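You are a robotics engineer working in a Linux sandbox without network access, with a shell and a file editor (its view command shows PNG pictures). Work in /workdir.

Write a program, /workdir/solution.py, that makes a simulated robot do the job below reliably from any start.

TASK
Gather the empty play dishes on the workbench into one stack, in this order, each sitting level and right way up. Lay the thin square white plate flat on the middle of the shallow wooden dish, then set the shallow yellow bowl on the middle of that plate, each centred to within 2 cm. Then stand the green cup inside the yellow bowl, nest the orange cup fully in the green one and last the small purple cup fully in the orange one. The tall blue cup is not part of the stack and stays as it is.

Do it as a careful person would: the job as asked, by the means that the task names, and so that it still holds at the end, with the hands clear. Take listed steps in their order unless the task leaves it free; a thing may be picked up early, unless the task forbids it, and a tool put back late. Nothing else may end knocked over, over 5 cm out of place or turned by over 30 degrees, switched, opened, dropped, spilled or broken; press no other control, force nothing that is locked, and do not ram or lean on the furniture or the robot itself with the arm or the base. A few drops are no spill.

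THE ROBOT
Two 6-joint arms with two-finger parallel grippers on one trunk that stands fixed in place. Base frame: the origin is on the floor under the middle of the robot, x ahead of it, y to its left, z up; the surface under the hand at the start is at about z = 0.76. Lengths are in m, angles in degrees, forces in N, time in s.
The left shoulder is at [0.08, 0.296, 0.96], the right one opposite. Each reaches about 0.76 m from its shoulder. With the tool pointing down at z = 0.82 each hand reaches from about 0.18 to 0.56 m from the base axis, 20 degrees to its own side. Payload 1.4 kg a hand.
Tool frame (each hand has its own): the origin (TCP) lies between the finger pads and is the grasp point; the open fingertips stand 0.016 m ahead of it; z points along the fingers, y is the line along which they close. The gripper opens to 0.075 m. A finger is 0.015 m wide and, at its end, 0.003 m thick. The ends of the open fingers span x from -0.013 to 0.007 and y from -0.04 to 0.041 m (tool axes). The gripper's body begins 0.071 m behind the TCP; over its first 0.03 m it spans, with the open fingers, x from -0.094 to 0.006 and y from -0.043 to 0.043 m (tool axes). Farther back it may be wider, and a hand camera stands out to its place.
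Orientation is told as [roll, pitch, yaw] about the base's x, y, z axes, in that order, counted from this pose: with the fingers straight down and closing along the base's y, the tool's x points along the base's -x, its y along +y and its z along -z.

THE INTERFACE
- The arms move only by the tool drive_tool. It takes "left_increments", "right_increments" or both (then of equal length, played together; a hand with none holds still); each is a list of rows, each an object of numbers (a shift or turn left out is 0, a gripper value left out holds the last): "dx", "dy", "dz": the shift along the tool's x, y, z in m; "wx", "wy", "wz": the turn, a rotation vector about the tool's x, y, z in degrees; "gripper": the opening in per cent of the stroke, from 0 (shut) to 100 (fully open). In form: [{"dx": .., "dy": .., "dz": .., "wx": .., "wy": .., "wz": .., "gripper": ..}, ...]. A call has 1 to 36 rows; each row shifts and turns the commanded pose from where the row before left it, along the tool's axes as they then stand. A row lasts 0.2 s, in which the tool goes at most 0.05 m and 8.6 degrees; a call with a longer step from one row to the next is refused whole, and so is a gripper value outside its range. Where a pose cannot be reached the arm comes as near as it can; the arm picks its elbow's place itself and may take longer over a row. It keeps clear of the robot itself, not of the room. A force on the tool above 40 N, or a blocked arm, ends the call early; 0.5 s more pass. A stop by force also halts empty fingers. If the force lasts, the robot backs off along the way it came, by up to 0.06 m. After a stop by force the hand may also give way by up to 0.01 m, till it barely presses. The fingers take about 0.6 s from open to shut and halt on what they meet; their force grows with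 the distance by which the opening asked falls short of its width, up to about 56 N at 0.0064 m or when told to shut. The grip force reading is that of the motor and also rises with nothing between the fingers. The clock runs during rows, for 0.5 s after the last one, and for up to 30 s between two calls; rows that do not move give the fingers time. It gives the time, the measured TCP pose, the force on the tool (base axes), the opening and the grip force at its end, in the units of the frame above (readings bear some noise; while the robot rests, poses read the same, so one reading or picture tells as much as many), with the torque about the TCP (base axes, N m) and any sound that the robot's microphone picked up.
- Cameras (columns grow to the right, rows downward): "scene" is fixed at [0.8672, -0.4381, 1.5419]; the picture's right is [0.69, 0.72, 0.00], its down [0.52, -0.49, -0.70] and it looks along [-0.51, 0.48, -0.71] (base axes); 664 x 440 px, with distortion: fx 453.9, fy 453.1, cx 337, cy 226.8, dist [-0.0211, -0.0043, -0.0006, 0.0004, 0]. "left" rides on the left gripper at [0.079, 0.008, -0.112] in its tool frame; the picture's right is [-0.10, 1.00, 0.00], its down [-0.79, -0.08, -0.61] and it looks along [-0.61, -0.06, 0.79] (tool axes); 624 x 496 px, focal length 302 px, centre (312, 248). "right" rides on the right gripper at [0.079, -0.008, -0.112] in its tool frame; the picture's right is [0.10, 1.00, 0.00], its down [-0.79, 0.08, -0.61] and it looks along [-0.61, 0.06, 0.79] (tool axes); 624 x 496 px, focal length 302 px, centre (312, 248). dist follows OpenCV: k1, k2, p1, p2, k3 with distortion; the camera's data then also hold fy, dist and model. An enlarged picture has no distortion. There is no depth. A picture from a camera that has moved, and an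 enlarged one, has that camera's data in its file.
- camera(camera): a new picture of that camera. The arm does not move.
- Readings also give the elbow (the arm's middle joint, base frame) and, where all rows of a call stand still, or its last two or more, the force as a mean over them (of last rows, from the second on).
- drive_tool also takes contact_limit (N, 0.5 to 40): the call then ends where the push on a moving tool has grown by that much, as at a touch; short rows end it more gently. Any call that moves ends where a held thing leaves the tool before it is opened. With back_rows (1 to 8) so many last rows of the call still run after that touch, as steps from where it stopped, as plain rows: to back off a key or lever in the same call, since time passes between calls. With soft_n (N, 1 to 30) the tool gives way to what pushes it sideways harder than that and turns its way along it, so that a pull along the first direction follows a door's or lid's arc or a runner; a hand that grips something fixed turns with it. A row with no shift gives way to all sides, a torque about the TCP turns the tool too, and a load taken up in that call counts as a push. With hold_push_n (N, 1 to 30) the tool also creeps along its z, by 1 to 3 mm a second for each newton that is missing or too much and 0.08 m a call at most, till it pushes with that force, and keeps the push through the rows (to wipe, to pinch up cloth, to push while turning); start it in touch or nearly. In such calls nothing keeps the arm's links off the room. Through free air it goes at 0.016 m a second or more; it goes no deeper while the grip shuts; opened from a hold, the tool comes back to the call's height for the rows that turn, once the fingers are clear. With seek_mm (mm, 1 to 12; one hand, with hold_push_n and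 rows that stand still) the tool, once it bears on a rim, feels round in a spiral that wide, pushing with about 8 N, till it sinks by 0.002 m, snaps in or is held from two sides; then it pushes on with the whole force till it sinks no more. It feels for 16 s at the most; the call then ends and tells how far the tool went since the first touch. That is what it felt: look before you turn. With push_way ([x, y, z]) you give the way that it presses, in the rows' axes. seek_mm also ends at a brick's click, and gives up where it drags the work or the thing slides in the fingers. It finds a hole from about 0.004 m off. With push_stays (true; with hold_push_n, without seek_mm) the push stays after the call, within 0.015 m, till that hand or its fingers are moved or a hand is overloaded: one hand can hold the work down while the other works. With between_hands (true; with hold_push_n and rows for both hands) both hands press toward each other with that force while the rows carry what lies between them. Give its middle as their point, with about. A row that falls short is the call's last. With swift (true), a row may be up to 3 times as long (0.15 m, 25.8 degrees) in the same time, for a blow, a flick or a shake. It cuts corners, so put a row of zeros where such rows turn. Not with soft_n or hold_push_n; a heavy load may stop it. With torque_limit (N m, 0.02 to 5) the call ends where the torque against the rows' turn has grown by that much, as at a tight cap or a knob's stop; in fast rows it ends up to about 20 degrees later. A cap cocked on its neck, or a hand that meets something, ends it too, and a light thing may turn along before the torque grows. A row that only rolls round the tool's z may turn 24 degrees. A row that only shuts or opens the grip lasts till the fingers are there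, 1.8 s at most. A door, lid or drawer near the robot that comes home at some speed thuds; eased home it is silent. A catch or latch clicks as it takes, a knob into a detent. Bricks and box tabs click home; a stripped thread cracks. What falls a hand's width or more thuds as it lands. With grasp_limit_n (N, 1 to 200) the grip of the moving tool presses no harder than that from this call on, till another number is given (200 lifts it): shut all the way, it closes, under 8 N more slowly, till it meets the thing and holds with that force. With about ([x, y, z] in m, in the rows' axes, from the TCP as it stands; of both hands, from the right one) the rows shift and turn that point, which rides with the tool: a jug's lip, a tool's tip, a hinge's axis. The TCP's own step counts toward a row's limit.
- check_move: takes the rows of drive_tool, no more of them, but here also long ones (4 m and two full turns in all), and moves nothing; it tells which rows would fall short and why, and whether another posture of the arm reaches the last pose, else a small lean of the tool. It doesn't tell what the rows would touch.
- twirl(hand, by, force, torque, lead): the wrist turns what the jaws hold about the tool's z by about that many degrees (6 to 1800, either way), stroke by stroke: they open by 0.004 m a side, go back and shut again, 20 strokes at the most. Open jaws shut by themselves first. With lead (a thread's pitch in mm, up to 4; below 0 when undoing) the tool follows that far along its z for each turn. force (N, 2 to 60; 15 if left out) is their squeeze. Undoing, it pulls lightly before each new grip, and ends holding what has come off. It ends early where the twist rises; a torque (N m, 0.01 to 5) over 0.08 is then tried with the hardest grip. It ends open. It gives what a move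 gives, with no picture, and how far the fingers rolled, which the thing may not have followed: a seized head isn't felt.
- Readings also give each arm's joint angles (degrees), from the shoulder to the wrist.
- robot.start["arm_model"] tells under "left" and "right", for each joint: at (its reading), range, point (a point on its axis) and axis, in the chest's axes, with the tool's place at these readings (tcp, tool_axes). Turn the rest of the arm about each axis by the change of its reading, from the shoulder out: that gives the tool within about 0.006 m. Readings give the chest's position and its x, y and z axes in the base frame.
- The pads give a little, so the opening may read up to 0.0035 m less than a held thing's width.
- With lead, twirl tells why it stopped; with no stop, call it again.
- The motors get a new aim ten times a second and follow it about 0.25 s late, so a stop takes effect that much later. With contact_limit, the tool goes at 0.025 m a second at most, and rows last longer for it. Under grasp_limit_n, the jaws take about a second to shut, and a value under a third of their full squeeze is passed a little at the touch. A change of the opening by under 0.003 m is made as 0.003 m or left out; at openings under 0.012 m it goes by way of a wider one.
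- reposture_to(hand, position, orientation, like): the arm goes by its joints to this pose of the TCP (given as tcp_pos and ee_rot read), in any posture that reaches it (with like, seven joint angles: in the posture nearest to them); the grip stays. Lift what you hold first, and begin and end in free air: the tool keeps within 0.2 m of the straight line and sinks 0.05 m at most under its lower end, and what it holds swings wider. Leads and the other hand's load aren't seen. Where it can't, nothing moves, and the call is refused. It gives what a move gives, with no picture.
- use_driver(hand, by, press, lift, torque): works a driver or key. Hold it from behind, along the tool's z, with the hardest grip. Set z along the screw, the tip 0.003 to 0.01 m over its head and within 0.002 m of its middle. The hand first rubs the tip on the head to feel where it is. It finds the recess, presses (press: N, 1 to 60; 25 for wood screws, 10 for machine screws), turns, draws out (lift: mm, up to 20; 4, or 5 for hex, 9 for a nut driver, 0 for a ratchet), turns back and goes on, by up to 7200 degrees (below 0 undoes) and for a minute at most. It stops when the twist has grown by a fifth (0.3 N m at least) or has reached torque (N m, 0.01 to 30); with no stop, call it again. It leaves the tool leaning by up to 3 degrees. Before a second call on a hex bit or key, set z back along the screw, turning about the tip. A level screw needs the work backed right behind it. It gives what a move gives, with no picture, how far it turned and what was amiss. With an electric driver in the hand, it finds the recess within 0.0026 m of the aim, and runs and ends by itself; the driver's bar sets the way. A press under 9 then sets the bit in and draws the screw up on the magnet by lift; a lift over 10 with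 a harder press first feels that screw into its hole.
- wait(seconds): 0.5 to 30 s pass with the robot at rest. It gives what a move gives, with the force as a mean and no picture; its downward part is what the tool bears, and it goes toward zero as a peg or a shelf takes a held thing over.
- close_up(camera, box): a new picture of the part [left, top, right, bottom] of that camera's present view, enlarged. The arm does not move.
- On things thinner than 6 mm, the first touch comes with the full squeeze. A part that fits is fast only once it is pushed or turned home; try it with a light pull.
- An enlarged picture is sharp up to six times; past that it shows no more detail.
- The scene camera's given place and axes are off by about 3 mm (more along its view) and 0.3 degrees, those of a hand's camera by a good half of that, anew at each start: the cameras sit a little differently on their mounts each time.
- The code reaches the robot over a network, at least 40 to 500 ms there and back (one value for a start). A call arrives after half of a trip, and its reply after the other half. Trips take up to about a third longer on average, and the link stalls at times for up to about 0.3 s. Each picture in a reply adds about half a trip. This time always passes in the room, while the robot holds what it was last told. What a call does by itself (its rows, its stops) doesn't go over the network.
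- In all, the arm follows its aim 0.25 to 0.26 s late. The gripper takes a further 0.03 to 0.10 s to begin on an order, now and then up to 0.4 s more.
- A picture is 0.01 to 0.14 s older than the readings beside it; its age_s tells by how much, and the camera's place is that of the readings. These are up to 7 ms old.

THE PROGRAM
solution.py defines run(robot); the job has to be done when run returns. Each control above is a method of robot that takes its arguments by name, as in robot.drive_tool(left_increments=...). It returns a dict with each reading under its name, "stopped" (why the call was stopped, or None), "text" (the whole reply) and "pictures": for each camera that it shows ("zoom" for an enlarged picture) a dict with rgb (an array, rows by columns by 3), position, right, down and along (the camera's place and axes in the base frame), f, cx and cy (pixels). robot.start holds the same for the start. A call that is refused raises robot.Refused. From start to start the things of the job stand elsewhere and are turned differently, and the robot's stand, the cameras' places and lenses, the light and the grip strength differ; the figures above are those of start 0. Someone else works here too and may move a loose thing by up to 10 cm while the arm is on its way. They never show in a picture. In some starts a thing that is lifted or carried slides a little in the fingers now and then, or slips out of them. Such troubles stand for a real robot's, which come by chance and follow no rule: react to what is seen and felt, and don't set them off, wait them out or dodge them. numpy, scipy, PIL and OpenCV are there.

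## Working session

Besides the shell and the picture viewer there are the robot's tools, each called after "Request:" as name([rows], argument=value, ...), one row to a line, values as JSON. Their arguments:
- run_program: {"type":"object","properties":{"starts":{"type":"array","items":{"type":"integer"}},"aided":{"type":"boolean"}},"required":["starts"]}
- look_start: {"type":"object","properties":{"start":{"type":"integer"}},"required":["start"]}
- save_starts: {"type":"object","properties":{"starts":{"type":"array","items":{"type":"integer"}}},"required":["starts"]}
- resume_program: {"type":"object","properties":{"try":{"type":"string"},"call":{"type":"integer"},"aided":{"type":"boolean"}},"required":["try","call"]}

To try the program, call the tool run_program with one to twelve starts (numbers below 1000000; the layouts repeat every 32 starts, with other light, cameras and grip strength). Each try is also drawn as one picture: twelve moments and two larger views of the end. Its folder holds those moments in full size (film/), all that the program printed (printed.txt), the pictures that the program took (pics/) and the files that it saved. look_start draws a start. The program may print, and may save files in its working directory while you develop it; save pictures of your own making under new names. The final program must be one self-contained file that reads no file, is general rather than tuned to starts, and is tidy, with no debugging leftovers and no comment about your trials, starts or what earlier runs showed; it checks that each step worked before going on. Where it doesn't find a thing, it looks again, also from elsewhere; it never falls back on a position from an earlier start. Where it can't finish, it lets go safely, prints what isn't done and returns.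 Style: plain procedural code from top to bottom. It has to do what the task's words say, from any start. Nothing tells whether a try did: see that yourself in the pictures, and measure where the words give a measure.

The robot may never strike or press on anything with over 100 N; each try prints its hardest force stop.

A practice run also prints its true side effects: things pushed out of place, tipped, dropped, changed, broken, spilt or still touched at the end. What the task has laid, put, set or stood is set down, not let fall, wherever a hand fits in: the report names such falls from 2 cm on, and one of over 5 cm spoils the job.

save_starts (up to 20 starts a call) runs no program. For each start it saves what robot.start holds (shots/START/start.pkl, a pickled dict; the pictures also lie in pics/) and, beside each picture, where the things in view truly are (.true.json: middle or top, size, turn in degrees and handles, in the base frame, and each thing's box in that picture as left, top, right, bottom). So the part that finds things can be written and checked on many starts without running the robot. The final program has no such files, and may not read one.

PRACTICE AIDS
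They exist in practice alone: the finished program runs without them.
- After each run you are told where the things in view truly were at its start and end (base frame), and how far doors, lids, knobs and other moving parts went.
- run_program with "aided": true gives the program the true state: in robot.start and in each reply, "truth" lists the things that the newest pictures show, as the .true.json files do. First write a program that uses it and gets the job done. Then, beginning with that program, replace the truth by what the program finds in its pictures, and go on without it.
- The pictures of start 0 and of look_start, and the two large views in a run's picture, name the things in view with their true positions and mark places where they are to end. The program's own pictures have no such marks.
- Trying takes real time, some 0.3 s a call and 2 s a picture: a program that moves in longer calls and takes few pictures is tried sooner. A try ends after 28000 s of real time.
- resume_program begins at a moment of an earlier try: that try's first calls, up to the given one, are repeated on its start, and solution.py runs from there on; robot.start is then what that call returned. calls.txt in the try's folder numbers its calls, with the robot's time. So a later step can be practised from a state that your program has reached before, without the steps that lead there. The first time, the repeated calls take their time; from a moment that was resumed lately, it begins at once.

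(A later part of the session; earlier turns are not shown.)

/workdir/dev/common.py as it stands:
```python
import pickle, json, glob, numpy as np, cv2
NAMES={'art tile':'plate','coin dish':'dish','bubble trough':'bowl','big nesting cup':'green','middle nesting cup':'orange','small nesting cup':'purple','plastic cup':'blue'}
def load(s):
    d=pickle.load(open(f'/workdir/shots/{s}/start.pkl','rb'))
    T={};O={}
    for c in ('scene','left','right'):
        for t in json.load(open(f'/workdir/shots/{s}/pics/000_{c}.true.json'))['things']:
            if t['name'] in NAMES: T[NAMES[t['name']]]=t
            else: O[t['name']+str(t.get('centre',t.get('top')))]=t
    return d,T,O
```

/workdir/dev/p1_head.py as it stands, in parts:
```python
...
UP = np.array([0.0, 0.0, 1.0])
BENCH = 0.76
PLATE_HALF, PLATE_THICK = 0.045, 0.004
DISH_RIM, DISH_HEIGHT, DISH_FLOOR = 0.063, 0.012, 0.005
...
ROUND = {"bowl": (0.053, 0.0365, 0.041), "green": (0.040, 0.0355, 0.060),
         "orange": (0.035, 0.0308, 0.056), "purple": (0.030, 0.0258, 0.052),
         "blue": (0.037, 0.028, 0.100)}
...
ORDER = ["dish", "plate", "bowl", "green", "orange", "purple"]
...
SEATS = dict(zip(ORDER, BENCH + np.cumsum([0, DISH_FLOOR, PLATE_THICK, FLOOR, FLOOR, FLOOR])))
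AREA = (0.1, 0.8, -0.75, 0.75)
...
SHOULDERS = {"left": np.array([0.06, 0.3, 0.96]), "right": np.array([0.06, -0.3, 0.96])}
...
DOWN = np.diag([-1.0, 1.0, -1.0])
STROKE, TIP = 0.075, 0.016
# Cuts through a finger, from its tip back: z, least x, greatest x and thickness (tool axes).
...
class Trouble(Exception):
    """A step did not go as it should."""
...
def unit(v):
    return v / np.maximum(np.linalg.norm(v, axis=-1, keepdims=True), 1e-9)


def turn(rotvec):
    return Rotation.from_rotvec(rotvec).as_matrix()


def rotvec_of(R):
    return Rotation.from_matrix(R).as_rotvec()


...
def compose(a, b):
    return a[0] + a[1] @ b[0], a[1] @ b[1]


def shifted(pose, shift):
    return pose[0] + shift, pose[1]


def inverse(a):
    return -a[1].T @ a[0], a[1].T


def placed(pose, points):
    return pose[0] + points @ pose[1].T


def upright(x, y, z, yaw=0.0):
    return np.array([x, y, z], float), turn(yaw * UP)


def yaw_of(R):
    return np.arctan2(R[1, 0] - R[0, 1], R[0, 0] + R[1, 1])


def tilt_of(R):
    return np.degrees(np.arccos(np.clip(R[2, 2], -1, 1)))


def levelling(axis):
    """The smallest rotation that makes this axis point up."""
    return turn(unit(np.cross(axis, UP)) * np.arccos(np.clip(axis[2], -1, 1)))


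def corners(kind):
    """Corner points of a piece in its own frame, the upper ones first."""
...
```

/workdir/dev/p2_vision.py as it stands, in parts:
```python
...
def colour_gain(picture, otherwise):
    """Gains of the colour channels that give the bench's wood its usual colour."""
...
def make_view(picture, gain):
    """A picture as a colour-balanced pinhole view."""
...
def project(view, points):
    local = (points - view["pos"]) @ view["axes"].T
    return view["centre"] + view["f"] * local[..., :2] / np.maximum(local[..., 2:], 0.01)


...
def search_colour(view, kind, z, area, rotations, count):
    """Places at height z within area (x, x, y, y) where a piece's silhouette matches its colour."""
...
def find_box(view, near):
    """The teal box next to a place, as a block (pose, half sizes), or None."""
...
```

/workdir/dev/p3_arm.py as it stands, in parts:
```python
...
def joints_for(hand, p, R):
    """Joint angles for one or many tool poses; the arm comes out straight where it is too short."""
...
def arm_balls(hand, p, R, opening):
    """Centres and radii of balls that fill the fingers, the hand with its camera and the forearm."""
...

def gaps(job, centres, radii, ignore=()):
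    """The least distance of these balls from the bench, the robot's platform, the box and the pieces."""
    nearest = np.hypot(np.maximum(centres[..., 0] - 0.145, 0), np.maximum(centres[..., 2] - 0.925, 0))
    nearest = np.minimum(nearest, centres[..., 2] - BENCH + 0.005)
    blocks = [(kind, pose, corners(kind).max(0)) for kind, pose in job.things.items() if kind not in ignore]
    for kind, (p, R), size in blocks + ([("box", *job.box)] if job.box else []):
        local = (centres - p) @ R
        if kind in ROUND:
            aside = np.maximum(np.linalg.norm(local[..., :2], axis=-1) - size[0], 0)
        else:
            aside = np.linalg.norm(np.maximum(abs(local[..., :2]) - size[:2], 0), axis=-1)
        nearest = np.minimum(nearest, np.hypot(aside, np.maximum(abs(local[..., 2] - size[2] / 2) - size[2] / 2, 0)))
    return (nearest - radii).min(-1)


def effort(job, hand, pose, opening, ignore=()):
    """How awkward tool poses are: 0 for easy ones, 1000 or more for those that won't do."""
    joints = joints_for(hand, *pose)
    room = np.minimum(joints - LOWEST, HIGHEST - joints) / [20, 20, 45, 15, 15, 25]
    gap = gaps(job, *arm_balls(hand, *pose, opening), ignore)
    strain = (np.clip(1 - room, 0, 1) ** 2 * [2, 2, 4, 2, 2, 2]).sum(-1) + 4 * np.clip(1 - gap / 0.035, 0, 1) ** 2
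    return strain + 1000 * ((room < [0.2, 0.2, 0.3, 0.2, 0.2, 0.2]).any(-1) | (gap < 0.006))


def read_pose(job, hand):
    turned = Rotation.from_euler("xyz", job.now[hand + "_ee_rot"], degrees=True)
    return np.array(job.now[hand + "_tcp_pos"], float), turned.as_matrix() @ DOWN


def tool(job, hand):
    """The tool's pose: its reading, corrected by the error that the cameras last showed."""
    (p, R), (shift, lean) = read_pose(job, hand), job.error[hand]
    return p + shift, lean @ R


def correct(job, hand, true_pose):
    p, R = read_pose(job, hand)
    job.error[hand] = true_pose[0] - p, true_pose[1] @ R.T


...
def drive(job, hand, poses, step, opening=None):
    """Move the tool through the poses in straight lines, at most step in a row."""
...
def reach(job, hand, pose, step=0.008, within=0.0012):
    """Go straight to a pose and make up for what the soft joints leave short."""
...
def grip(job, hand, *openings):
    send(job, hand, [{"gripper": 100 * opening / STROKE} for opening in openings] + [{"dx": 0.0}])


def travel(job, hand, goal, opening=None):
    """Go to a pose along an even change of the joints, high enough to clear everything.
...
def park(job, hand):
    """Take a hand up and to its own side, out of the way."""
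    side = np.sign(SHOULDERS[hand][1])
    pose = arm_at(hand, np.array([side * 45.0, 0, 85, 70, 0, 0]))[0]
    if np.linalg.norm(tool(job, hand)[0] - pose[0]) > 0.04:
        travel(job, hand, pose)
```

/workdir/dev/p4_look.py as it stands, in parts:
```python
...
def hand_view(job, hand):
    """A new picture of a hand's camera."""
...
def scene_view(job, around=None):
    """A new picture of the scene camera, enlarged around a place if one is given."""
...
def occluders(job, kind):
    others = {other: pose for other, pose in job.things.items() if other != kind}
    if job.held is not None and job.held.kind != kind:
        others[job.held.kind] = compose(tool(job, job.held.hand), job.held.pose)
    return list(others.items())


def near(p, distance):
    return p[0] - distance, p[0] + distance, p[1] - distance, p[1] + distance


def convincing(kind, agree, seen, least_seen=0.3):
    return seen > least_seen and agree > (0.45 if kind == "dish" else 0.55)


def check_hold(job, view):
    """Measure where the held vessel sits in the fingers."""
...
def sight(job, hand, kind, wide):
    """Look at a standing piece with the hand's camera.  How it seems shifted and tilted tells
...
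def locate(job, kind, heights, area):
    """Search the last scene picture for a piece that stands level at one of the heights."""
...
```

```bash
cd /workdir/dev; cat > p5_steps.py <<'EOF'


# ---------------------------------------------------------------- the plate

def scoop(side, slant, pitch):
    """Two tool poses in the plate's frame: with the lower of the open fingers under a corner, and
    clamped on that corner.  The camera's side of the hand is towards the plate's +x."""
    sideways = np.array([0.0, -side, 0.0])
    ahead = np.cos(slant) * np.array([1.0, 0, 0]) + np.sin(slant) * sideways
    flat = np.stack([np.cross(side * UP, ahead), side * UP, ahead], 1)
    corner = -unit(np.array([1.0, 0, 0]) + sideways)
    pitched = turn(pitch * np.cross(UP, ahead)) @ flat
    under = 0.044 * corner - 0.009 * UP + pitched @ [-0.001, side * STROKE / 2, -TIP]
    clamped = 0.0425 * corner + PLATE_THICK / 2 * UP + flat @ [-0.001, 0, -TIP]
    return (under, pitched), (clamped, flat)


def scoop_poses(plate, under):
    """Where the hand looks from, where it waits before the corner, and where it shuts."""
    pose = compose(plate, under)
    back = -unit(pose[1][:, 2] * [1, 1, 0])
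    return shifted(pose, 0.045 * back + 0.05 * UP), shifted(pose, 0.035 * back + 0.003 * UP), pose


def lay_poses(dish, quarter, slope, hold):
    """Tool poses that stand the plate's far edge in the dish, let its near edge down on the open
    lower finger, draw that finger out and leave."""
    flat = dish[1] @ turn(quarter * np.pi / 2 * UP)
    R = flat @ turn([0, slope, 0])
    ahead = flat[:, 0]
    edge = dish[0] + (PLATE_HALF - 0.001) * ahead + (DISH_FLOOR + 0.002) * UP
    stood = compose((edge - PLATE_HALF * R[:, 0], R), inverse(hold))
    finger = placed(stood, np.array([0.001, -np.sign(hold[1][1, 2]) * STROKE / 2, TIP])) - edge
    span = np.hypot(finger @ ahead, finger[2])
    lowered = shifted(stood, (-np.sqrt(span ** 2 - 0.014 ** 2) - finger @ ahead) * ahead + (0.014 - finger[2]) * UP)
    drawn = shifted(lowered, -0.028 * ahead + 0.002 * UP)
    return stood, lowered, drawn, shifted(drawn, -0.005 * ahead + 0.05 * UP)


def plan_lay(job, hand, hold):
    """The easiest way to lay the plate that the scene camera can watch: cost, quarter turn and slope."""
    plans = []
    for quarter in range(4):
        for slope in np.radians([40, 47, 54, 61]):
            poses = lay_poses(job.things["dish"], quarter, slope, hold)
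            cost = np.mean([effort(job, hand, pose, STROKE, ("dish", "plate")) for pose in poses]) * 2
            plate = compose(poses[0], hold)
            points = placed(plate, corners("plate")[:4] * [0.9, 0.9, 1])
            rays = unit(job.scene["pos"] - points)
            centres, radii = arm_balls(hand, *poses[0], 0.0)
            offsets = centres[None] - points[:, None]
            blocked = (np.linalg.norm(np.cross(offsets, rays[:, None]), axis=2) < radii + 0.005)
            blocked &= (offsets * rays[:, None]).sum(2) > 0
            facing = rays[0] @ plate[1][:, 2]
            cost += 0.6 * blocked.any(1).sum() ** 2 + 6 * np.clip(1 - facing / 0.5, 0, 1.2) ** 2
            plans.append((cost + 4 * (slope - np.radians(47)) ** 2, quarter, slope))
    return min(plans)


def plan_scoop(job):
    """The easiest way to take the plate: cost, hand, quarter turn of the plate's frame, and the scoop."""
    plans = []
    p, R = job.things["plate"]
    for hand in SHOULDERS:
        for side in (1, -1):
            for slant in np.radians([30, 45, 60]):
                later = plan_lay(job, hand, inverse(scoop(side, slant, 0)[1]))[0]
                for pitch in np.radians([6, 10, 14, 18, 22]):
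                    under, clamped = scoop(side, slant, pitch)
                    for quarter in range(4):
                        poses = scoop_poses((p, R @ turn(quarter * np.pi / 2 * UP)), under)
                        cost = sum(effort(job, hand, pose, STROKE, ("plate", "blue")) for pose in poses[::2])
                        cost += later + 16 * pitch ** 2 + 8 * (slant - np.pi / 4) ** 2
                        plans.append((cost, hand, quarter, (under, clamped)))
    return min(plans, key=lambda plan: plan[0])


def take_plate(job):
    cost, hand, quarter, (under, clamped) = plan_scoop(job)
    if cost >= 400:
        raise Trouble("no hand can both take and lay the plate")
    job.things["plate"] = compose(job.things["plate"], upright(0, 0, 0, quarter * np.pi / 2))
    make_room(job, hand)
    travel(job, hand, scoop_poses(job.things["plate"], under)[0], STROKE)
    sight(job, hand, "plate", wide=True)
    for stage in (1, 1, 2):
        reach(job, hand, scoop_poses(job.things["plate"], under)[stage])
        sight(job, hand, "plate", wide=False)
    pose = scoop_poses(job.things["plate"], under)[2]
    reach(job, hand, pose)
    back = -unit(pose[1][:, 2] * [1, 1, 0])
    grip(job, hand, 0.068, 0.06)
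    drive(job, hand, [shifted(pose, 0.004 * back + 0.007 * UP)], 0.005)
    grip(job, hand, 0.05, 0.04, 0.03, 0.02, 0.01, 0.0, 0.0)
    job.held = SimpleNamespace(kind="plate", hand=hand, pose=inverse(clamped))
    del job.things["plate"]
    drive(job, hand, [shifted(tool(job, hand), 0.035 * UP)], 0.008)


def watch_plate(job):
    """Measure the held plate and the dish in one enlarged scene picture."""
    hand, hold = job.held.hand, job.held.pose
    expected = compose(tool(job, hand), hold)
    view = scene_view(job, (expected[0] + job.things["dish"][0]) / 2)
    starts = search_colour(view, "plate", expected[0][2], near(expected[0], 0.03), [expected[1]], 1)
    fits = [fit(view, "plate", expected, (0.008, 0.006, 3, 6), occluders(job, "plate"), start)
            for start in [expected] + [start for start, _ in starts]]
    pose, agree, seen = max(fits, key=lambda result: result[1])
    if not convincing("plate", agree, seen):
        raise Trouble("the plate is not seen in the fingers")
    correct(job, hand, compose(pose, inverse(hold)))
    pose, agree, seen = fit(view, "dish", job.things["dish"], (0.002, 0.0005, 0.2, 1), occluders(job, "dish"))
    if seen > 0.3 and not convincing("dish", agree, seen):
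        raise Trouble("the dish is not where it was")


def lay_plate(job):
    hand = job.held.hand
    cost, quarter, slope = plan_lay(job, hand, job.held.pose)
    if cost >= 400:
        raise Trouble("the dish is out of reach")
    stood, lowered, drawn, away = lay_poses(job.things["dish"], quarter, slope, job.held.pose)
    travel(job, hand, shifted(stood, 0.04 * UP))
    watch_plate(job)
    for height in (0.015, 0.003):
        reach(job, hand, shifted(stood, height * UP))
        watch_plate(job)
    reach(job, hand, stood, 0.004)
    grip(job, hand, *np.linspace(0.012, STROKE, 10))
    job.held = None
    job.things["plate"] = upright(*job.things["dish"][0][:2], SEATS["plate"], yaw_of(job.things["dish"][1]))
    reach(job, hand, lowered, 0.004, within=0.002)
    drive(job, hand, [drawn], 0.004)
    drive(job, hand, [away], 0.015)
    park(job, hand)


# ---------------------------------------------------------------- the bowl and the cups

def pinch(kind, side, pitch):
    """The tool's pose in a vessel's frame with one finger on each face of its wall."""
    rim, _, height = ROUND[kind]
    flare = np.radians(20 if kind == "bowl" else 4)
    depth = 0.014 if kind in ("orange", "purple") else 0.019
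    wall = np.array([np.sin(flare), 0, np.cos(flare)])
    y = side * np.array([np.cos(flare), 0, -np.sin(flare)])
    along = np.cross(wall, y)
    z = -wall * np.cos(pitch) - along * np.sin(pitch)
    ahead = TIP * np.cos(pitch) + max(0.007 * np.sin(pitch), -0.005 * np.sin(pitch))
    p = np.array([rim - 0.002, 0, height]) + 0.003 * along - (depth - ahead) * wall
    return p, np.stack([np.cross(y, z), y, z], 1)


def all_round(pose, grasp):
    """The tool's poses for a grasp taken at every angle round a vessel."""
    turns = pose[1] @ turn(np.radians(np.arange(0, 360, 8))[:, None] * UP)
    return pose[0] + turns @ grasp[0], turns @ grasp[1]


def looking_pose(pose):
    return shifted(pose, -0.075 * pose[1][..., 2])


def take_effort(job, hand, kind, poses):
    stages = (poses, shifted(poses, 0.05 * UP), looking_pose(poses))
    ignore = ORDER if in_stack(job, kind) else [kind]
    return sum(effort(job, hand, stage, PINCH_OPENING, ignore) for stage in stages) / 2


def put_effort(job, hand, kind, poses):
    stages = (shifted(poses, 0.005 * UP), shifted(poses, entry_height(kind) * UP))
    ignore = ORDER[:ORDER.index(kind) + 1]
    return sum(effort(job, hand, stage, PINCH_OPENING, ignore) for stage in stages) * 0.75


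def top_of(kind):
    return SEATS[kind] + corners(kind)[:, 2].max()


def entry_height(kind):
    """How far over its seat a vessel is clear of the stack under it."""
    return max(top_of(lower) for lower in ORDER[:ORDER.index(kind)]) - SEATS[kind] + 0.014


def support_of(kind):
    return ORDER[ORDER.index(kind) - 1]


def seat_of(job, kind):
    return upright(*job.things[support_of(kind)][0][:2], SEATS[kind])


def plan_pinch(job, kind, source, target):
    """The easiest way to move a vessel from one pose to another: cost, hand and the tool's pose."""
    plans = []
    for hand in SHOULDERS:
        for side in (1, -1):
            for pitch in np.radians([-12, 0, 10, 20, 28, 36, 44, 52]):
                grasp = pinch(kind, side, pitch)
                poses = all_round(source, grasp)
                taking = take_effort(job, hand, kind, poses)
                putting = put_effort(job, hand, kind, all_round(target, grasp))
                i = taking.argmin()
                plans.append((taking[i] + putting.min() + 4 * pitch ** 2, hand, (poses[0][i], poses[1][i])))
    return min(plans, key=lambda plan: plan[0])


def take_vessel(job, kind, hand, pose):
    make_room(job, hand)
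    travel(job, hand, looking_pose(pose), PINCH_OPENING)
    sight(job, hand, kind, wide=True)
    reach(job, hand, shifted(pose, 0.028 * UP), 0.015, within=0.003)
    sight(job, hand, kind, wide=False)
    reach(job, hand, pose, within=0.002)
    sight(job, hand, kind, wide=False)
    reach(job, hand, pose)
    grip(job, hand, 0.02, 0.012, 0.0, 0.0)
    job.held = SimpleNamespace(kind=kind, hand=hand, pose=compose(inverse(tool(job, hand)), job.things.pop(kind)))
    drive(job, hand, [shifted(tool(job, hand), 0.025 * UP)], 0.008)
    check_hold(job, hand_view(job, hand))


def over(job, seat, facing, height):
    """The tool's pose, turned about like facing, that has the held vessel level at a height over a seat."""
    p, R = job.held.pose
    facing = levelling(facing @ R[:, 2]) @ facing
    return seat + height * UP - facing @ p, facing


def stack_vessel(job):
    kind, hand = job.held.kind, job.held.hand
    support, seat, entry = support_of(kind), seat_of(job, kind), entry_height(kind)
    poses = all_round(seat, inverse(job.held.pose))
    costs = put_effort(job, hand, kind, poses)
    if costs.min() >= 400:
        raise Trouble("the stack is out of reach")
    facing = poses[1][costs.argmin()]
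    hover = over(job, seat[0], facing, entry + 0.005)
    back = facing[:, 2] / facing[2, 2] * [1, 1, 0] * min(entry + 0.02, 0.06)
    across = unit(facing[:, 1] * [1, 1, 0])
    looks = [shifted(hover, back + aside * across) for aside in (0.085, -0.085, 0.06, -0.06)]
    costs = [effort(job, hand, look, 0.0) + 8 * np.linalg.norm(look[0] - tool(job, hand)[0]) for look in looks]
    travel(job, hand, looks[np.argmin(np.add(costs, [0, 0, 2, 2]))])
    sight(job, hand, support, wide=True)
    travel(job, hand, over(job, seat[0], facing, entry))
    sight(job, hand, support, wide=False)

    def release_height():
        tips = placed(over(job, seat[0], facing, 0), np.array([[0.007, 0, TIP], [-0.005, 0, TIP]]))
        return max(0.001, top_of(support) + 0.002 - tips[:, 2].min())

    for height in (entry - 0.006, release_height() + 0.008):
        reach(job, hand, over(job, seat[0], facing, height))
        sight(job, hand, support, wide=False)
    reach(job, hand, over(job, seat[0], facing, release_height()), 0.004)
    let_go(job, seat)


def let_go(job, place):
    kind, hand = job.held.kind, job.held.hand
    grip(job, hand, 0.013, 0.02, 0.026)
    job.held = None
    job.things[kind] = place
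    drive(job, hand, [shifted(tool(job, hand), 0.04 * UP)], 0.01)


def make_room(job, hand):
    for other in SHOULDERS:
        if other != hand:
            park(job, other)


def in_stack(job, kind):
    return np.linalg.norm(job.things[kind][0][:2] - job.things["dish"][0][:2]) < 0.05
EOF
python3 - <<'EOF'
s=open('/workdir/dev/p1_head.py').read()
s=s.replace("STROKE, TIP = 0.075, 0.016","STROKE, TIP, PINCH_OPENING = 0.075, 0.016, 0.03")
open('/workdir/dev/p1_head.py','w').write(s)
EOF
cat > t6.py <<'EOF'
import time,sys
for f in ('p1_head','p2_vision','p3_arm','p4_look','p5_steps'): exec(open(f'/workdir/dev/{f}.py').read())
from common import load
np.set_printoptions(precision=0,suppress=True,linewidth=220)
for s in range(32):
    d,T,O=load(s); pic=d['pictures']['scene']; v=make_view(pic,colour_gain(pic,np.ones(3)))
    job=SimpleNamespace(scene=v,things={k:upright(*t['centre'][:2],t['foot_top_z'][0],np.radians(t['yaw'])) for k,t in T.items()},held=None)
    job.box=find_box(v,job.things['dish'][0]); t0=time.time()
    cost,hand,q,(under,cl)=plan_scoop(job)
    P=compose(compose(job.things['plate'],upright(0,0,0,q*np.pi/2)),under); z=P[1][:,2]
    c2,q2,sl=plan_lay(job,hand,inverse(cl)); st=lay_poses(job.things['dish'],q2,sl,inverse(cl))[0]; pl=compose(st,inverse(cl))
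    line=f"{s:2d} box {job.box and np.round(job.box[1][:2]*1000)} plate {hand[0]} {cost:4.1f} hd {np.degrees(np.arctan2(z[1],z[0])):4.0f} pit {np.degrees(np.arcsin(-z[2])):2.0f} y{np.sign(P[1][2,1]):+.0f} lay {c2:4.1f} sl {np.degrees(sl):.0f} face {unit(v['pos']-pl[0])@pl[1][:,2]:.2f} {time.time()-t0:.1f}s"
    for k in ORDER[1:]:
        if k!='plate':
            t0=time.time(); cost,hand,pose=plan_pinch(job,k,job.things[k],seat_of(job,k))
            line+=f" | {k[0]} {hand[0]} {cost:5.1f} tilt {np.degrees(np.arccos(-pose[1][2,2])):2.0f}"
        job.things[k]=seat_of(job,k)
    print(line,f'{time.time()-t0:.1f}s')
EOF
python3 t6.py
```

```text
 0 box [ 90. 115.] plate l  1.8 hd  -45 pit  6 y-1 lay  1.6 sl 61 face 0.78 0.8s | b l   0.3 tilt 20 | g l   0.0 tilt  4 | o l   0.1 tilt  4 | p l   0.1 tilt  4 0.2s
 1 box [100.  90.] plate r  3.6 hd  -30 pit  6 y+1 lay  1.7 sl 61 face 0.82 0.8s | b l   0.3 tilt 20 | g l   2.1 tilt 36 | o r   2.0 tilt 36 | p r   2.0 tilt 36 0.2s
 2 box [130.  90.] plate l  2.8 hd  -60 pit  6 y-1 lay  2.0 sl 54 face 0.95 0.8s | b l   0.3 tilt 20 | g l   0.0 tilt  4 | o l   0.1 tilt  4 | p l   0.1 tilt  4 0.2s
 3 box [110.  90.] plate r  3.0 hd   60 pit 14 y+1 lay  1.3 sl 61 face 0.87 0.7s | b l   1.1 tilt 23 | g r   1.9 tilt 36 | o r   0.1 tilt  4 | p r   0.1 tilt  4 0.2s
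 4 box [110.  95.] plate l  1.9 hd  -45 pit  6 y+1 lay  1.7 sl 61 face 0.43 0.8s | b l   1.8 tilt 34 | g l   3.3 tilt 52 | o r   1.3 tilt 28 | p r   1.3 tilt 28 0.2s
 5 box [120.  85.] plate r  1.3 hd   45 pit  6 y+1 lay  1.1 sl 47 face 0.97 0.8s | b l   0.3 tilt 20 | g l   0.3 tilt  4 | o l   0.6 tilt 13 | p l   0.7 tilt 13 0.2s
 6 box [105.  95.] plate r  1.3 hd  -45 pit  6 y-1 lay  1.1 sl 47 face 0.72 0.8s | b l   0.4 tilt 20 | g l   1.2 tilt 28 | o l   1.5 tilt 28 | p l   1.6 tilt 28 0.2s
 7 box [105.  90.] plate l  2.1 hd  -60 pit  6 y-1 lay  1.4 sl 61 face 0.80 0.7s | b l   0.3 tilt 20 | g r   0.4 tilt  4 | o r   0.0 tilt  4 | p r   0.0 tilt  4 0.2s
 8 box [110.  90.] plate l  1.3 hd  -45 pit  6 y+1 lay  1.1 sl 54 face 0.74 0.7s | b l   0.3 tilt 20 | g l   0.5 tilt 13 | o l   0.8 tilt 13 | p l   0.9 tilt 13 0.2s
 9 box [105.  90.] plate l  1.2 hd  -30 pit  6 y+1 lay  0.5 sl 47 face 0.62 0.7s | b l   0.3 tilt 20 | g l   1.2 tilt 28 | o r   1.6 tilt 36 | p l   1.6 tilt 36 0.2s
10 box [130.  90.] plate l  2.3 hd  -30 pit  6 y+1 lay  1.5 sl 61 face 0.69 0.7s | b l   0.3 tilt 20 | g l   1.8 tilt 36 | o r   0.3 tilt 13 | p r   0.4 tilt 13 0.2s
11 box [90. 90.] plate l  2.0 hd  -30 pit  6 y+1 lay  1.3 sl 61 face 0.52 0.7s | b l   0.3 tilt 20 | g l   0.0 tilt  4 | o l   0.0 tilt  4 | p l   0.0 tilt  4 0.2s
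12 box [105.  85.] plate r  1.9 hd  -45 pit  6 y-1 lay  1.3 sl 61 face 0.76 0.7s | b l   0.3 tilt 20 | g l   1.7 tilt 36 | o l   1.9 tilt 36 | p l   1.9 tilt 36 0.2s
13 box [125. 100.] plate r  4.5 hd   30 pit  6 y-1 lay  2.6 sl 40 face 0.46 0.8s | b l   3.6 tilt 47 | g l   5.0 tilt 52 | o r   1.6 tilt 36 | p r   1.6 tilt 36 0.2s
14 box [142.  79.] plate r 1009.8 hd -105 pit 14 y-1 lay  3.6 sl 61 face 0.70 0.8s | b r   0.3 tilt 20 | g r   0.0 tilt  4 | o r   0.0 tilt  4 | p r   0.0 tilt  4 0.2s
15 box [90. 70.] plate l  1.7 hd  -30 pit  6 y+1 lay  0.9 sl 47 face 0.73 0.8s | b l   0.3 tilt 20 | g l   0.3 tilt 13 | o r   0.1 tilt  4 | p l   0.7 tilt 13 0.2s
16 box [120.  90.] plate l  1.8 hd  -30 pit  6 y+1 lay  1.1 sl 54 face 0.78 0.8s | b l   0.3 tilt 20 | g l   1.6 tilt 36 | o r   0.0 tilt  4 | p r   0.0 tilt  4 0.2s
17 box [125.  85.] plate l  1.8 hd  -60 pit  6 y-1 lay  1.1 sl 54 face 1.00 0.8s | b l   0.3 tilt 20 | g r   1.1 tilt 28 | o r   1.3 tilt 28 | p r   1.3 tilt 28 0.2s
18 box [115.  85.] plate l  1.6 hd  -45 pit  6 y-1 lay  1.4 sl 61 face 0.89 0.8s | b l   0.3 tilt 20 | g l   0.0 tilt  4 | o l   0.1 tilt  4 | p l   0.1 tilt  4 0.2s
19 box [90. 55.] plate l  2.2 hd  -60 pit  6 y-1 lay  1.1 sl 54 face 0.73 0.8s | b l   0.3 tilt 20 | g l   1.0 tilt 28 | o l   1.2 tilt 28 | p l   1.2 tilt 28 0.2s
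20 box [105.  90.] plate r  3.0 hd  -30 pit  6 y+1 lay  1.1 sl 47 face 0.96 0.8s | b l   0.3 tilt 20 | g l   1.5 tilt 28 | o l   1.6 tilt 36 | p l   1.6 tilt 36 0.2s
21 box [90. 45.] plate l  1.3 hd  -45 pit  6 y-1 lay  1.1 sl 54 face 0.68 0.8s | b l   0.3 tilt 20 | g l   0.3 tilt  4 | o l   0.6 tilt 13 | p l   0.7 tilt 13 0.2s
22 box [90. 85.] plate r  1.3 hd   45 pit  6 y+1 lay  1.1 sl 47 face 0.63 0.8s | b l   0.4 tilt 22 | g l   2.0 tilt 36 | o r   1.8 tilt 36 | p l   2.4 tilt 44 0.2s
23 box [105.  95.] plate r  1.5 hd  -45 pit  6 y-1 lay  1.1 sl 47 face 0.90 0.8s | b l   0.3 tilt 20 | g l   0.1 tilt  4 | o l   0.3 tilt  4 | p l   0.4 tilt  4 0.2s
24 box [120.  90.] plate l  1.3 hd  -45 pit  6 y-1 lay  1.1 sl 47 face 0.91 0.8s | b l   0.3 tilt 20 | g l   1.9 tilt 36 | o r   1.0 tilt 28 | p r   1.1 tilt 28 0.2s
25 box [120.  95.] plate l  1.8 hd  -45 pit  6 y-1 lay  1.6 sl 47 face 0.97 0.8s | b l   0.3 tilt 20 | g l   0.1 tilt  4 | o l   0.3 tilt 13 | p l   0.4 tilt 13 0.2s
26 box [105.  90.] plate l  2.0 hd  -45 pit  6 y-1 lay  1.9 sl 61 face 0.60 0.8s | b l   0.3 tilt 20 | g l   0.0 tilt  4 | o l   0.0 tilt  4 | p l   0.0 tilt  4 0.2s
27 box [95. 75.] plate l  1.8 hd  -60 pit  6 y-1 lay  1.1 sl 54 face 0.88 0.8s | b l   0.3 tilt 20 | g l   1.8 tilt 36 | o r   0.0 tilt  4 | p r   0.0 tilt  4 0.2s
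28 box [90. 90.] plate l  1.3 hd  -45 pit  6 y+1 lay  1.1 sl 47 face 0.84 0.8s | b l   0.3 tilt 20 | g l   0.0 tilt  4 | o l   0.0 tilt  4 | p l   0.0 tilt  4 0.2s
29 box [120.  95.] plate l  1.3 hd  -30 pit  6 y+1 lay  0.5 sl 47 face 0.70 0.8s | b l   2.8 tilt 47 | g l   4.2 tilt 52 | o r   3.1 tilt 44 | p r   3.1 tilt 44 0.2s
30 box [90. 85.] plate l  1.7 hd  -45 pit  6 y+1 lay  1.4 sl 61 face 0.80 0.7s | b l   1.4 tilt 34 | g l   2.9 tilt 44 | o r   1.1 tilt 28 | p r   2.1 tilt 36 0.2s
31 box [100.  90.] plate l  2.1 hd  -30 pit  6 y+1 lay  1.3 sl 54 face 0.77 0.7s | b l   1.7 tilt 23 | g l   3.4 tilt 52 | o r   1.8 tilt 36 | p r   1.8 tilt 36 0.2s
```

```bash
cd /workdir/dev; cat > t7.py <<'EOF'
import time,sys
for f in ('p1_head','p2_vision','p3_arm','p4_look','p5_steps'): exec(open(f'/workdir/dev/{f}.py').read())
from common import load
np.set_printoptions(precision=0,suppress=True,linewidth=220)
d,T,O=load(14); pic=d['pictures']['scene']; v=make_view(pic,colour_gain(pic,np.ones(3)))
job=SimpleNamespace(scene=v,things={k:upright(*t['centre'][:2],t['foot_top_z'][0],np.radians(t['yaw'])) for k,t in T.items()},held=None,box=None)
print({k:t['centre'] for k,t in T.items()},T['plate']['yaw'])
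p,R=job.things['plate']
for side in (1,-1):
  for slant in (15,30,45,60,75):
    for pitch in (6,14,22,30):
      under,cl=scoop(side,np.radians(slant),np.radians(pitch))
      for q in range(4):
        P=scoop_poses((p,R@turn(q*np.pi/2*UP)),under); z=P[2][1][:,2]
        J=[joints_for('right',*x) for x in P[::2]]
        m=min(np.minimum(j-LOWEST,HIGHEST-j).min() for j in J)
        if m>-4: print(side,slant,pitch,'hd %.0f'%np.degrees(np.arctan2(z[1],z[0])),*J,'gap',[round(float(gaps(job,*arm_balls('right',*x,STROKE),('plate','blue'))),3) for x in P[::2]])
cv2.imwrite('/tmp/a.png',pic['rgb'][...,::-1])
EOF
python3 t7.py
```

```text
{'plate': [0.212, -0.566, 0.862], 'dish': [0.395, -0.344, 0.766], 'bowl': [0.585, -0.199, 0.781], 'green': [0.492, -0.035, 0.79], 'orange': [0.318, -0.198, 0.788], 'purple': [0.401, -0.136, 0.786], 'blue': [0.212, -0.566, 0.81]} 45.0
1 30 30 hd 15 [-99.  35.  91.  90.  52. -42.] [-92.  34. 103.  70.  56. -32.] gap [-0.014, -0.021]
1 45 22 hd 0 [-106.   29.  105.   81.   63.  -38.] [-99.  30. 115.  55.  66. -22.] gap [-0.014, -0.022]
1 45 30 hd 0 [-104.   23.  107.   73.   57.  -26.] [-96.  24. 118.  48.  60. -11.] gap [-0.014, -0.021]
1 60 6 hd -15 [-115.   34.  116.   89.   78.  -60.] [-106.   29.  132.   27.   84.   -8.] gap [-0.021, -0.045]
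1 60 14 hd -15 [-113.   22.  121.   67.   74.  -31.] [-104.   21.  135.   19.   76.    5.] gap [-0.014, -0.039]
1 60 22 hd -15 [-111.   14.  124.   56.   67.  -14.] [-101.   16.  135.   19.   68.   10.] gap [-0.014, -0.022]
1 60 30 hd -15 [-107.    9.  124.   51.   60.   -4.] [-98.  12. 134.  21.  59.  14.] gap [-0.014, -0.021]
1 75 6 hd -30 [-119.    5.  148.   16.   84.   11.] [-107.   29.  162.  -75.   76.   65.] gap [-0.021, -0.045]
1 75 14 hd -30 [-116.   -0.  147.   19.   76.   15.] [-105.   13.  158.  -38.   70.   48.] gap [-0.014, -0.039]
1 75 22 hd -30 [-113.   -5.  144.   24.   67.   18.] [-102.    6.  154.  -17.   62.   41.] gap [-0.014, -0.022]
1 75 30 hd -30 [-109.   -8.  142.   28.   58.   21.] [-98.   2. 150.  -4.  54.  38.] gap [-0.014, -0.021]
-1 15 14 hd -120 [-12.  33. 109.  90. -67.  54.] [-20.  34. 118.  63. -73.  36.] gap [0.065, 0.031]
-1 15 22 hd -120 [-14.  24. 112.  78. -63.  38.] [-22.  25. 123.  50. -67.  20.] gap [0.07, 0.027]
-1 15 30 hd -120 [-17.  18. 114.  70. -57.  25.] [-26.  19. 125.  44. -60.   9.] gap [0.076, 0.026]
-1 30 6 hd -105 [ -4.  31. 123.  87. -78.  61.] [-15.  25. 139.  20. -84.   4.] gap [0.017, -0.005]
-1 30 14 hd -105 [ -6.  18. 127.  66. -74.  32.] [-17.  17. 142.  14. -76.  -7.] gap [0.029, -0.007]
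-1 30 22 hd -105 [ -9.   9. 130.  55. -67.  15.] [-20.  11. 142.  15. -68. -12.] gap [0.042, -0.006]
-1 30 30 hd -105 [-13.   3. 130.  50. -60.   4.] [-23.   7. 141.  18. -59. -16.] gap [0.055, 0.004]
-1 45 6 hd -90 [  0.   3. 150.  27. -84.   0.] [-13.  29. 168. -81. -76. -65.] gap [0.003, -0.025]
-1 45 14 hd -90 [ -3.  -5. 151.  23. -76. -11.] [-15.  10. 164. -41. -69. -49.] gap [0.02, -0.025]
-1 45 22 hd -90 [ -6. -11. 149.  26. -67. -17.] [-19.   1. 160. -20. -61. -42.] gap [0.037, -0.013]
-1 45 30 hd -90 [-11. -14. 146.  29. -58. -21.] [-23.  -3. 155.  -6. -53. -40.] gap [0.051, 0.001]
-1 60 22 hd -75 [ -7. -34. 166.   5. -59. -47.] [-21.  -5. 173. -44. -48. -63.] gap [0.028, -0.013]
-1 60 30 hd -75 [-12. -34. 160.  15. -50. -46.] [-25. -13. 167. -22. -41. -60.] gap [0.029, 0.001]
-1 75 30 hd -60 [-22. -57. 169.  15. -32. -69.] [-33. -24. 175. -29. -23. -76.] gap [0.001, 0.001]
```

View /tmp/a.png

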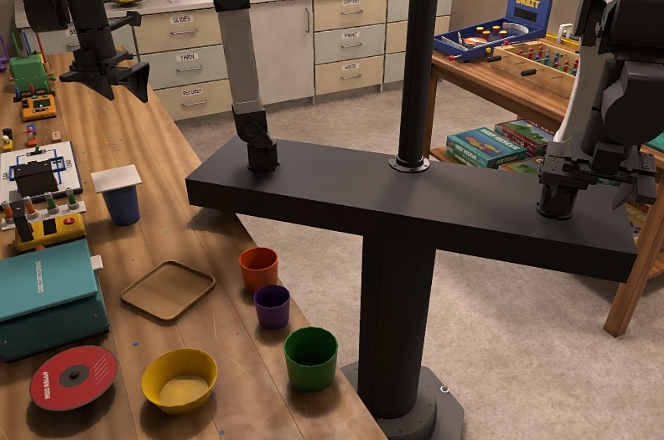

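```bash
cd /workdir/dev; cat > t8.py <<'EOF'
for f in ('p1_head','p2_vision'): exec(open(f'/workdir/dev/{f}.py').read())
from common import load
tiles=[]
for s in (14,0,3,20):
    d,T,O=load(s); pic=d['pictures']['scene']; v=make_view(pic,np.ones(3))
    if s==14:
        for px in((186,179),(636,252),(232,139)):
            r=np.r_[(np.array(px)-v['centre'])/v['f'],1]@v['axes']
            print([np.round(v['pos']+r*(z-v['pos'][2])/r[2],3) for z in (0.87,0.893,0.92)])
    img=(np.clip(v['image']*1.6,0,1)*255).astype(np.uint8).copy()
    for z in (0.893,0.833):
        P=np.array([[0.125,0.4,z],[0.125,-0.4,z],[-0.09,-0.4,z],[-0.09,0.4,z]])
        cv2.polylines(img,[project(v,P).astype(np.int32)],True,(255,0,255),1)
    tiles.append(img)
cv2.imwrite('/tmp/a.png',np.vstack([np.hstack(tiles[:2]),np.hstack(tiles[2:])])[...,::-1])
EOF
python3 t8.py
```

```text
[array([ 0.183, -0.411,  0.87 ]), array([ 0.219, -0.386,  0.893]), array([ 0.261, -0.357,  0.92 ])]
[array([0.182, 0.427, 0.87 ]), array([0.218, 0.416, 0.893]), array([0.26 , 0.402, 0.92 ])]
[array([-0.019, -0.409,  0.87 ]), array([ 0.025, -0.384,  0.893]), array([ 0.078, -0.355,  0.92 ])]
```

View /tmp/a.png

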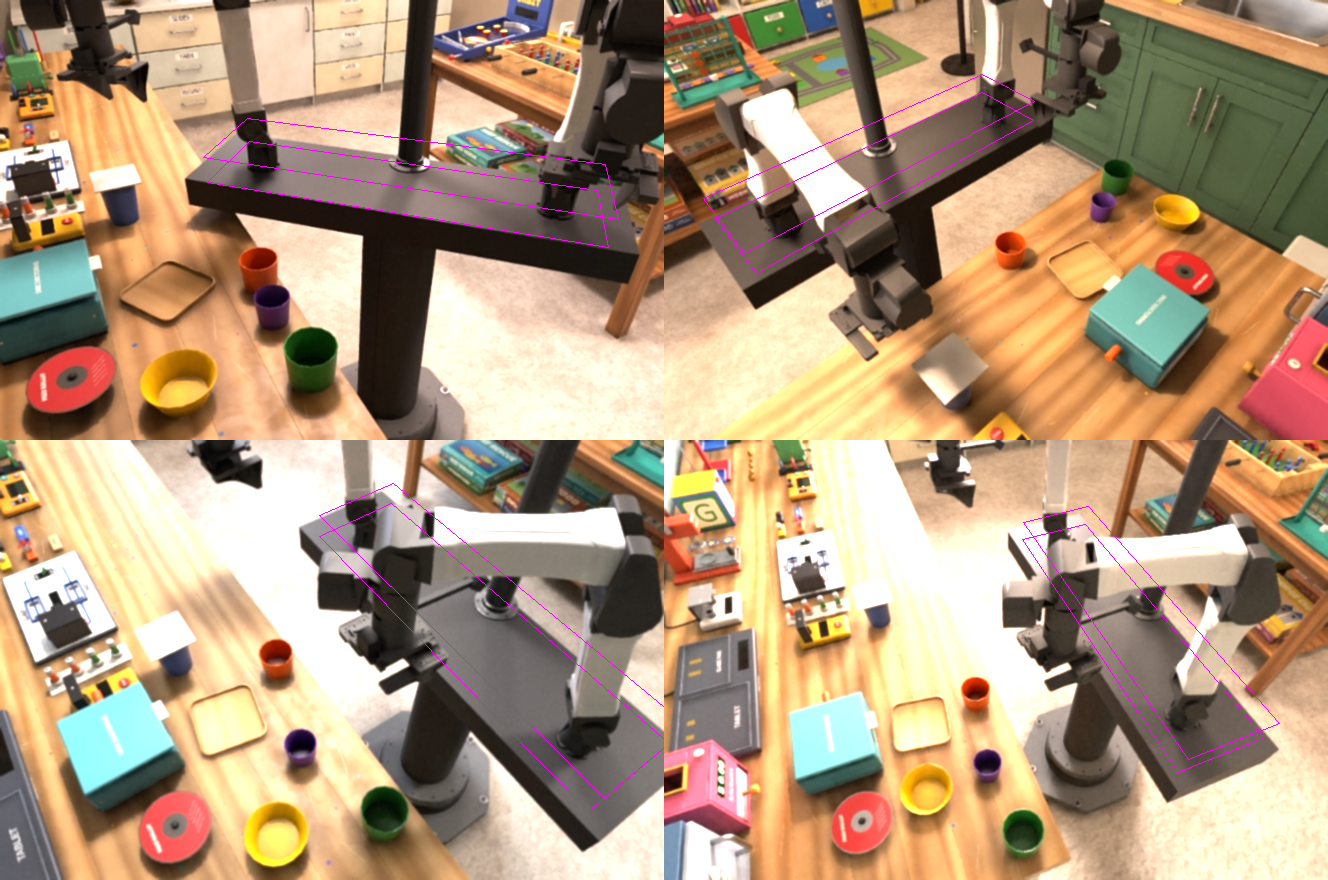

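```bash
cd /workdir/dev; python3 - <<'EOF'
s=open('p3_arm.py').read()
a=s.index('def gaps'); b=s.index('def effort')
s=s[:a]+'''def gaps(job, centres, radii, ignore=()):
    """The least distance of these balls from the bench, the robot's stand, the box and the pieces."""
    solids = [(kind in ROUND, pose, corners(kind).max(0)) for kind, pose in job.things.items() if kind not in ignore]
    solids += [(False, upright(0.03, 0, BENCH), np.array([0.11, 0.445, 0.085]))]
    solids += [(True, upright(x, y, BENCH), np.array([0.05, 0.05, 0.23])) for x, y, _ in SHOULDERS.values()]
    solids += [(False, *job.box)] if job.box else []
    nearest = centres[..., 2] - BENCH + 0.005
    for is_round, (p, R), size in solids:
        local = (centres - p) @ R
        if is_round:
            aside = np.maximum(np.linalg.norm(local[..., :2], axis=-1) - size[0], 0)
        else:
            aside = np.linalg.norm(np.maximum(abs(local[..., :2]) - size[:2], 0), axis=-1)
        nearest = np.minimum(nearest, np.hypot(aside, np.maximum(abs(local[..., 2] - size[2] / 2) - size[2] / 2, 0)))
    return (nearest - radii).min(-1)


'''+s[b:]
open('p3_arm.py','w').write(s)
EOF
cat > p6_main.py <<'EOF'


# ---------------------------------------------------------------- the job

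def begin(robot):
    job = SimpleNamespace(robot=robot, now=dict(robot.start), things={}, box=None, held=None, scene_shift=np.zeros(3))
    job.error = {hand: (np.zeros(3), np.eye(3)) for hand in SHOULDERS}
    job.gain = {name: colour_gain(picture, np.ones(3)) for name, picture in robot.start["pictures"].items()}
    return job


def first_survey(job):
    scene_view(job)
    for kind in ("plate", "dish", "bowl", "green", "orange", "purple"):
        pose, view = locate(job, kind, [BENCH + ROUND["blue"][2] if kind == "plate" else BENCH], AREA)
        if pose is None:
            raise Trouble(f"the {kind} is not found")
        job.things[kind] = pose
        if kind == "plate":
            job.things["blue"] = upright(*pose[0][:2], BENCH)
            by_size = fit(view, kind, pose, (0.02, 0.02, 0.3, 3))[0][0]
            job.scene_shift = job.scene_shift + pose[0] - by_size
    job.box = find_box(job.scene, job.things["dish"][0])


def check_stacked(job, kind):
    view = scene_view(job, job.things[kind][0] + 0.02 * UP)
    pose, agree, seen = fit(view, kind, job.things[kind], (0.006, 0.003, 3, 8), occluders(job, kind))
    offset = np.linalg.norm(pose[0][:2] - job.things[support_of(kind)][0][:2])
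    print(f"{kind}: {1000 * offset:.1f} mm off centre, {1000 * (pose[0][2] - SEATS[kind]):.1f} mm high, tilt {tilt_of(pose[1]):.1f}")
    pose = fit(view, kind, upright(*pose[0][:2], SEATS[kind], yaw_of(pose[1])), (0.006, 0.0005, 0.3, 8), occluders(job, kind))[0]
    job.things[kind] = upright(*pose[0][:2], SEATS[kind], yaw_of(pose[1]))


def run(robot):
    job = begin(robot)
    try:
        first_survey(job)
        take_plate(job)
        lay_plate(job)
        check_stacked(job, "plate")
        for kind in ORDER[2:]:
            cost, hand, pose = plan_pinch(job, kind, job.things[kind], seat_of(job, kind))
            take_vessel(job, kind, hand, pose)
            stack_vessel(job)
            park(job, hand)
            check_stacked(job, kind)
    except Trouble as trouble:
        print("TROUBLE", trouble)
        scene_view(job)
EOF
cat > hook.py <<'EOF'


# ---------------------------------------------------------------- DEV HOOK
import pickle as _pk, os as _os, sys as _sys, traceback as _tb
np.set_printoptions(precision=1, suppress=True, linewidth=200)
_N = {'art tile':'plate','coin dish':'dish','bubble trough':'bowl','big nesting cup':'green','middle nesting cup':'orange','small nesting cup':'purple','plastic cup':'blue'}
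_S = SimpleNamespace(job=None, n=0, log=[], calls=0, T={})
_fit, _begin, _send, _run, _correct, _make_view = fit, begin, send, run, correct, make_view
def begin(robot):
    _S.job = _begin(robot); return _S.job
def make_view(picture, gain):
    v = _make_view(picture, gain); _S.n += 1; v['n'] = _S.n; v['gain'] = gain
    for t in _S.job.now.get('truth', []):
        if t['name'] in _N: _S.T[_N[t['name']]] = t
    cv2.imwrite(f'v{_S.n:03d}.jpg', picture['rgb'][..., ::-1], [cv2.IMWRITE_JPEG_QUALITY, 97])
    v['pic'] = {k: x for k, x in picture.items() if k != 'rgb'}
    return v
def fit(view, kind, prior, spread, others=(), start=None):
    r = _fit(view, kind, prior, spread, others, start)
    (p, R), a, s = r
    line = f"  v{view['n']:03d} {_sys._getframe(1).f_code.co_name[:10]:10s} {kind:6s} a {a:.2f} s {s:.2f} dp {(p - prior[0]) * 1000} dr {np.degrees(rotvec_of(R @ prior[1].T))}"
    if kind in _S.T:
        t = _S.T[kind]; c = p + R[:, 2] * corners(kind)[:, 2].max() / 2
        line += f" | true {np.array(t['centre']) * 1000} tilt {t['tilt']} err {(c - t['centre']) * 1000}"
    print(line)
    _S.log.append(dict(n=view['n'], kind=kind, prior=prior, spread=spread, others=list(others), start=start, result=r, pic=view['pic'], gain=view['gain'],
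                       pos=view['pos'], axes=view['axes'], free=np.packbits(view['free'] > 0.5), T=dict(_S.T), by=_sys._getframe(1).f_code.co_name))
    return r
def correct(job, hand, pose):
    _correct(job, hand, pose); print(f"     error {hand} {job.error[hand][0] * 1000} {np.degrees(rotvec_of(job.error[hand][1]))}")
def send(job, hand, rows, **options):
    try: _send(job, hand, rows, **options)
    finally:
        n = job.now; f = _sys._getframe(1)
        while f.f_code.co_name in ('drive', 'reach', 'travel', 'grip'): name = f.f_code.co_name; f = f.f_back
        print(f"{n['clock']:6.1f} {f.f_code.co_name}:{name} {hand[0]} rows {len(rows)} at {tool(job, hand)[0] * 1000} F {np.array(n[hand + '_contact_force'])} open {n[hand + '_opening'] * 1000:.1f} gf {n[hand + '_gripper_force']} q {np.round(joints_for(hand, *read_pose(job, hand))).astype(int)}",
              n['text'][:200].replace('\n', ' ') if n['stopped'] or 'reach' in n['text'] else '')
def run(robot):
    try: _run(robot)
    except Exception: print(_tb.format_exc())
    _pk.dump(_S.log, open('fits.pkl', 'wb'))
EOF
cat > build.sh <<'EOF'
#!/bin/bash
cd /workdir/dev
cat p1_head.py p2_vision.py p3_arm.py p4_look.py p5_steps.py p6_main.py > ../solution.py
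[ "$1" = dev ] && cat hook.py >> ../solution.py
python3 -m py_compile ../solution.py && wc -l ../solution.py
EOF
chmod +x build.sh; ./build.sh dev; python3 t6.py | cut -c1-100 | sed -n '1,32p' | awk 'NR==15||NR<5'
```

```text
1026 ../solution.py
 0 box [ 90. 115.] plate l  1.8 hd  -45 pit  6 y-1 lay  1.6 sl 61 face 0.78 0.8s | b l   0.3 tilt 20
 1 box [100.  90.] plate r  3.6 hd  -30 pit  6 y+1 lay  1.7 sl 61 face 0.82 0.8s | b l   0.3 tilt 20
 2 box [130.  90.] plate l  2.8 hd  -60 pit  6 y-1 lay  2.0 sl 54 face 0.95 0.8s | b l   0.3 tilt 20
 3 box [110.  90.] plate r  3.0 hd   60 pit 14 y+1 lay  1.3 sl 61 face 0.87 0.8s | b l   1.1 tilt 23
14 box [142.  79.] plate r  5.7 hd -105 pit 14 y-1 lay  3.6 sl 61 face 0.70 0.8s | b r   0.3 tilt 20
```

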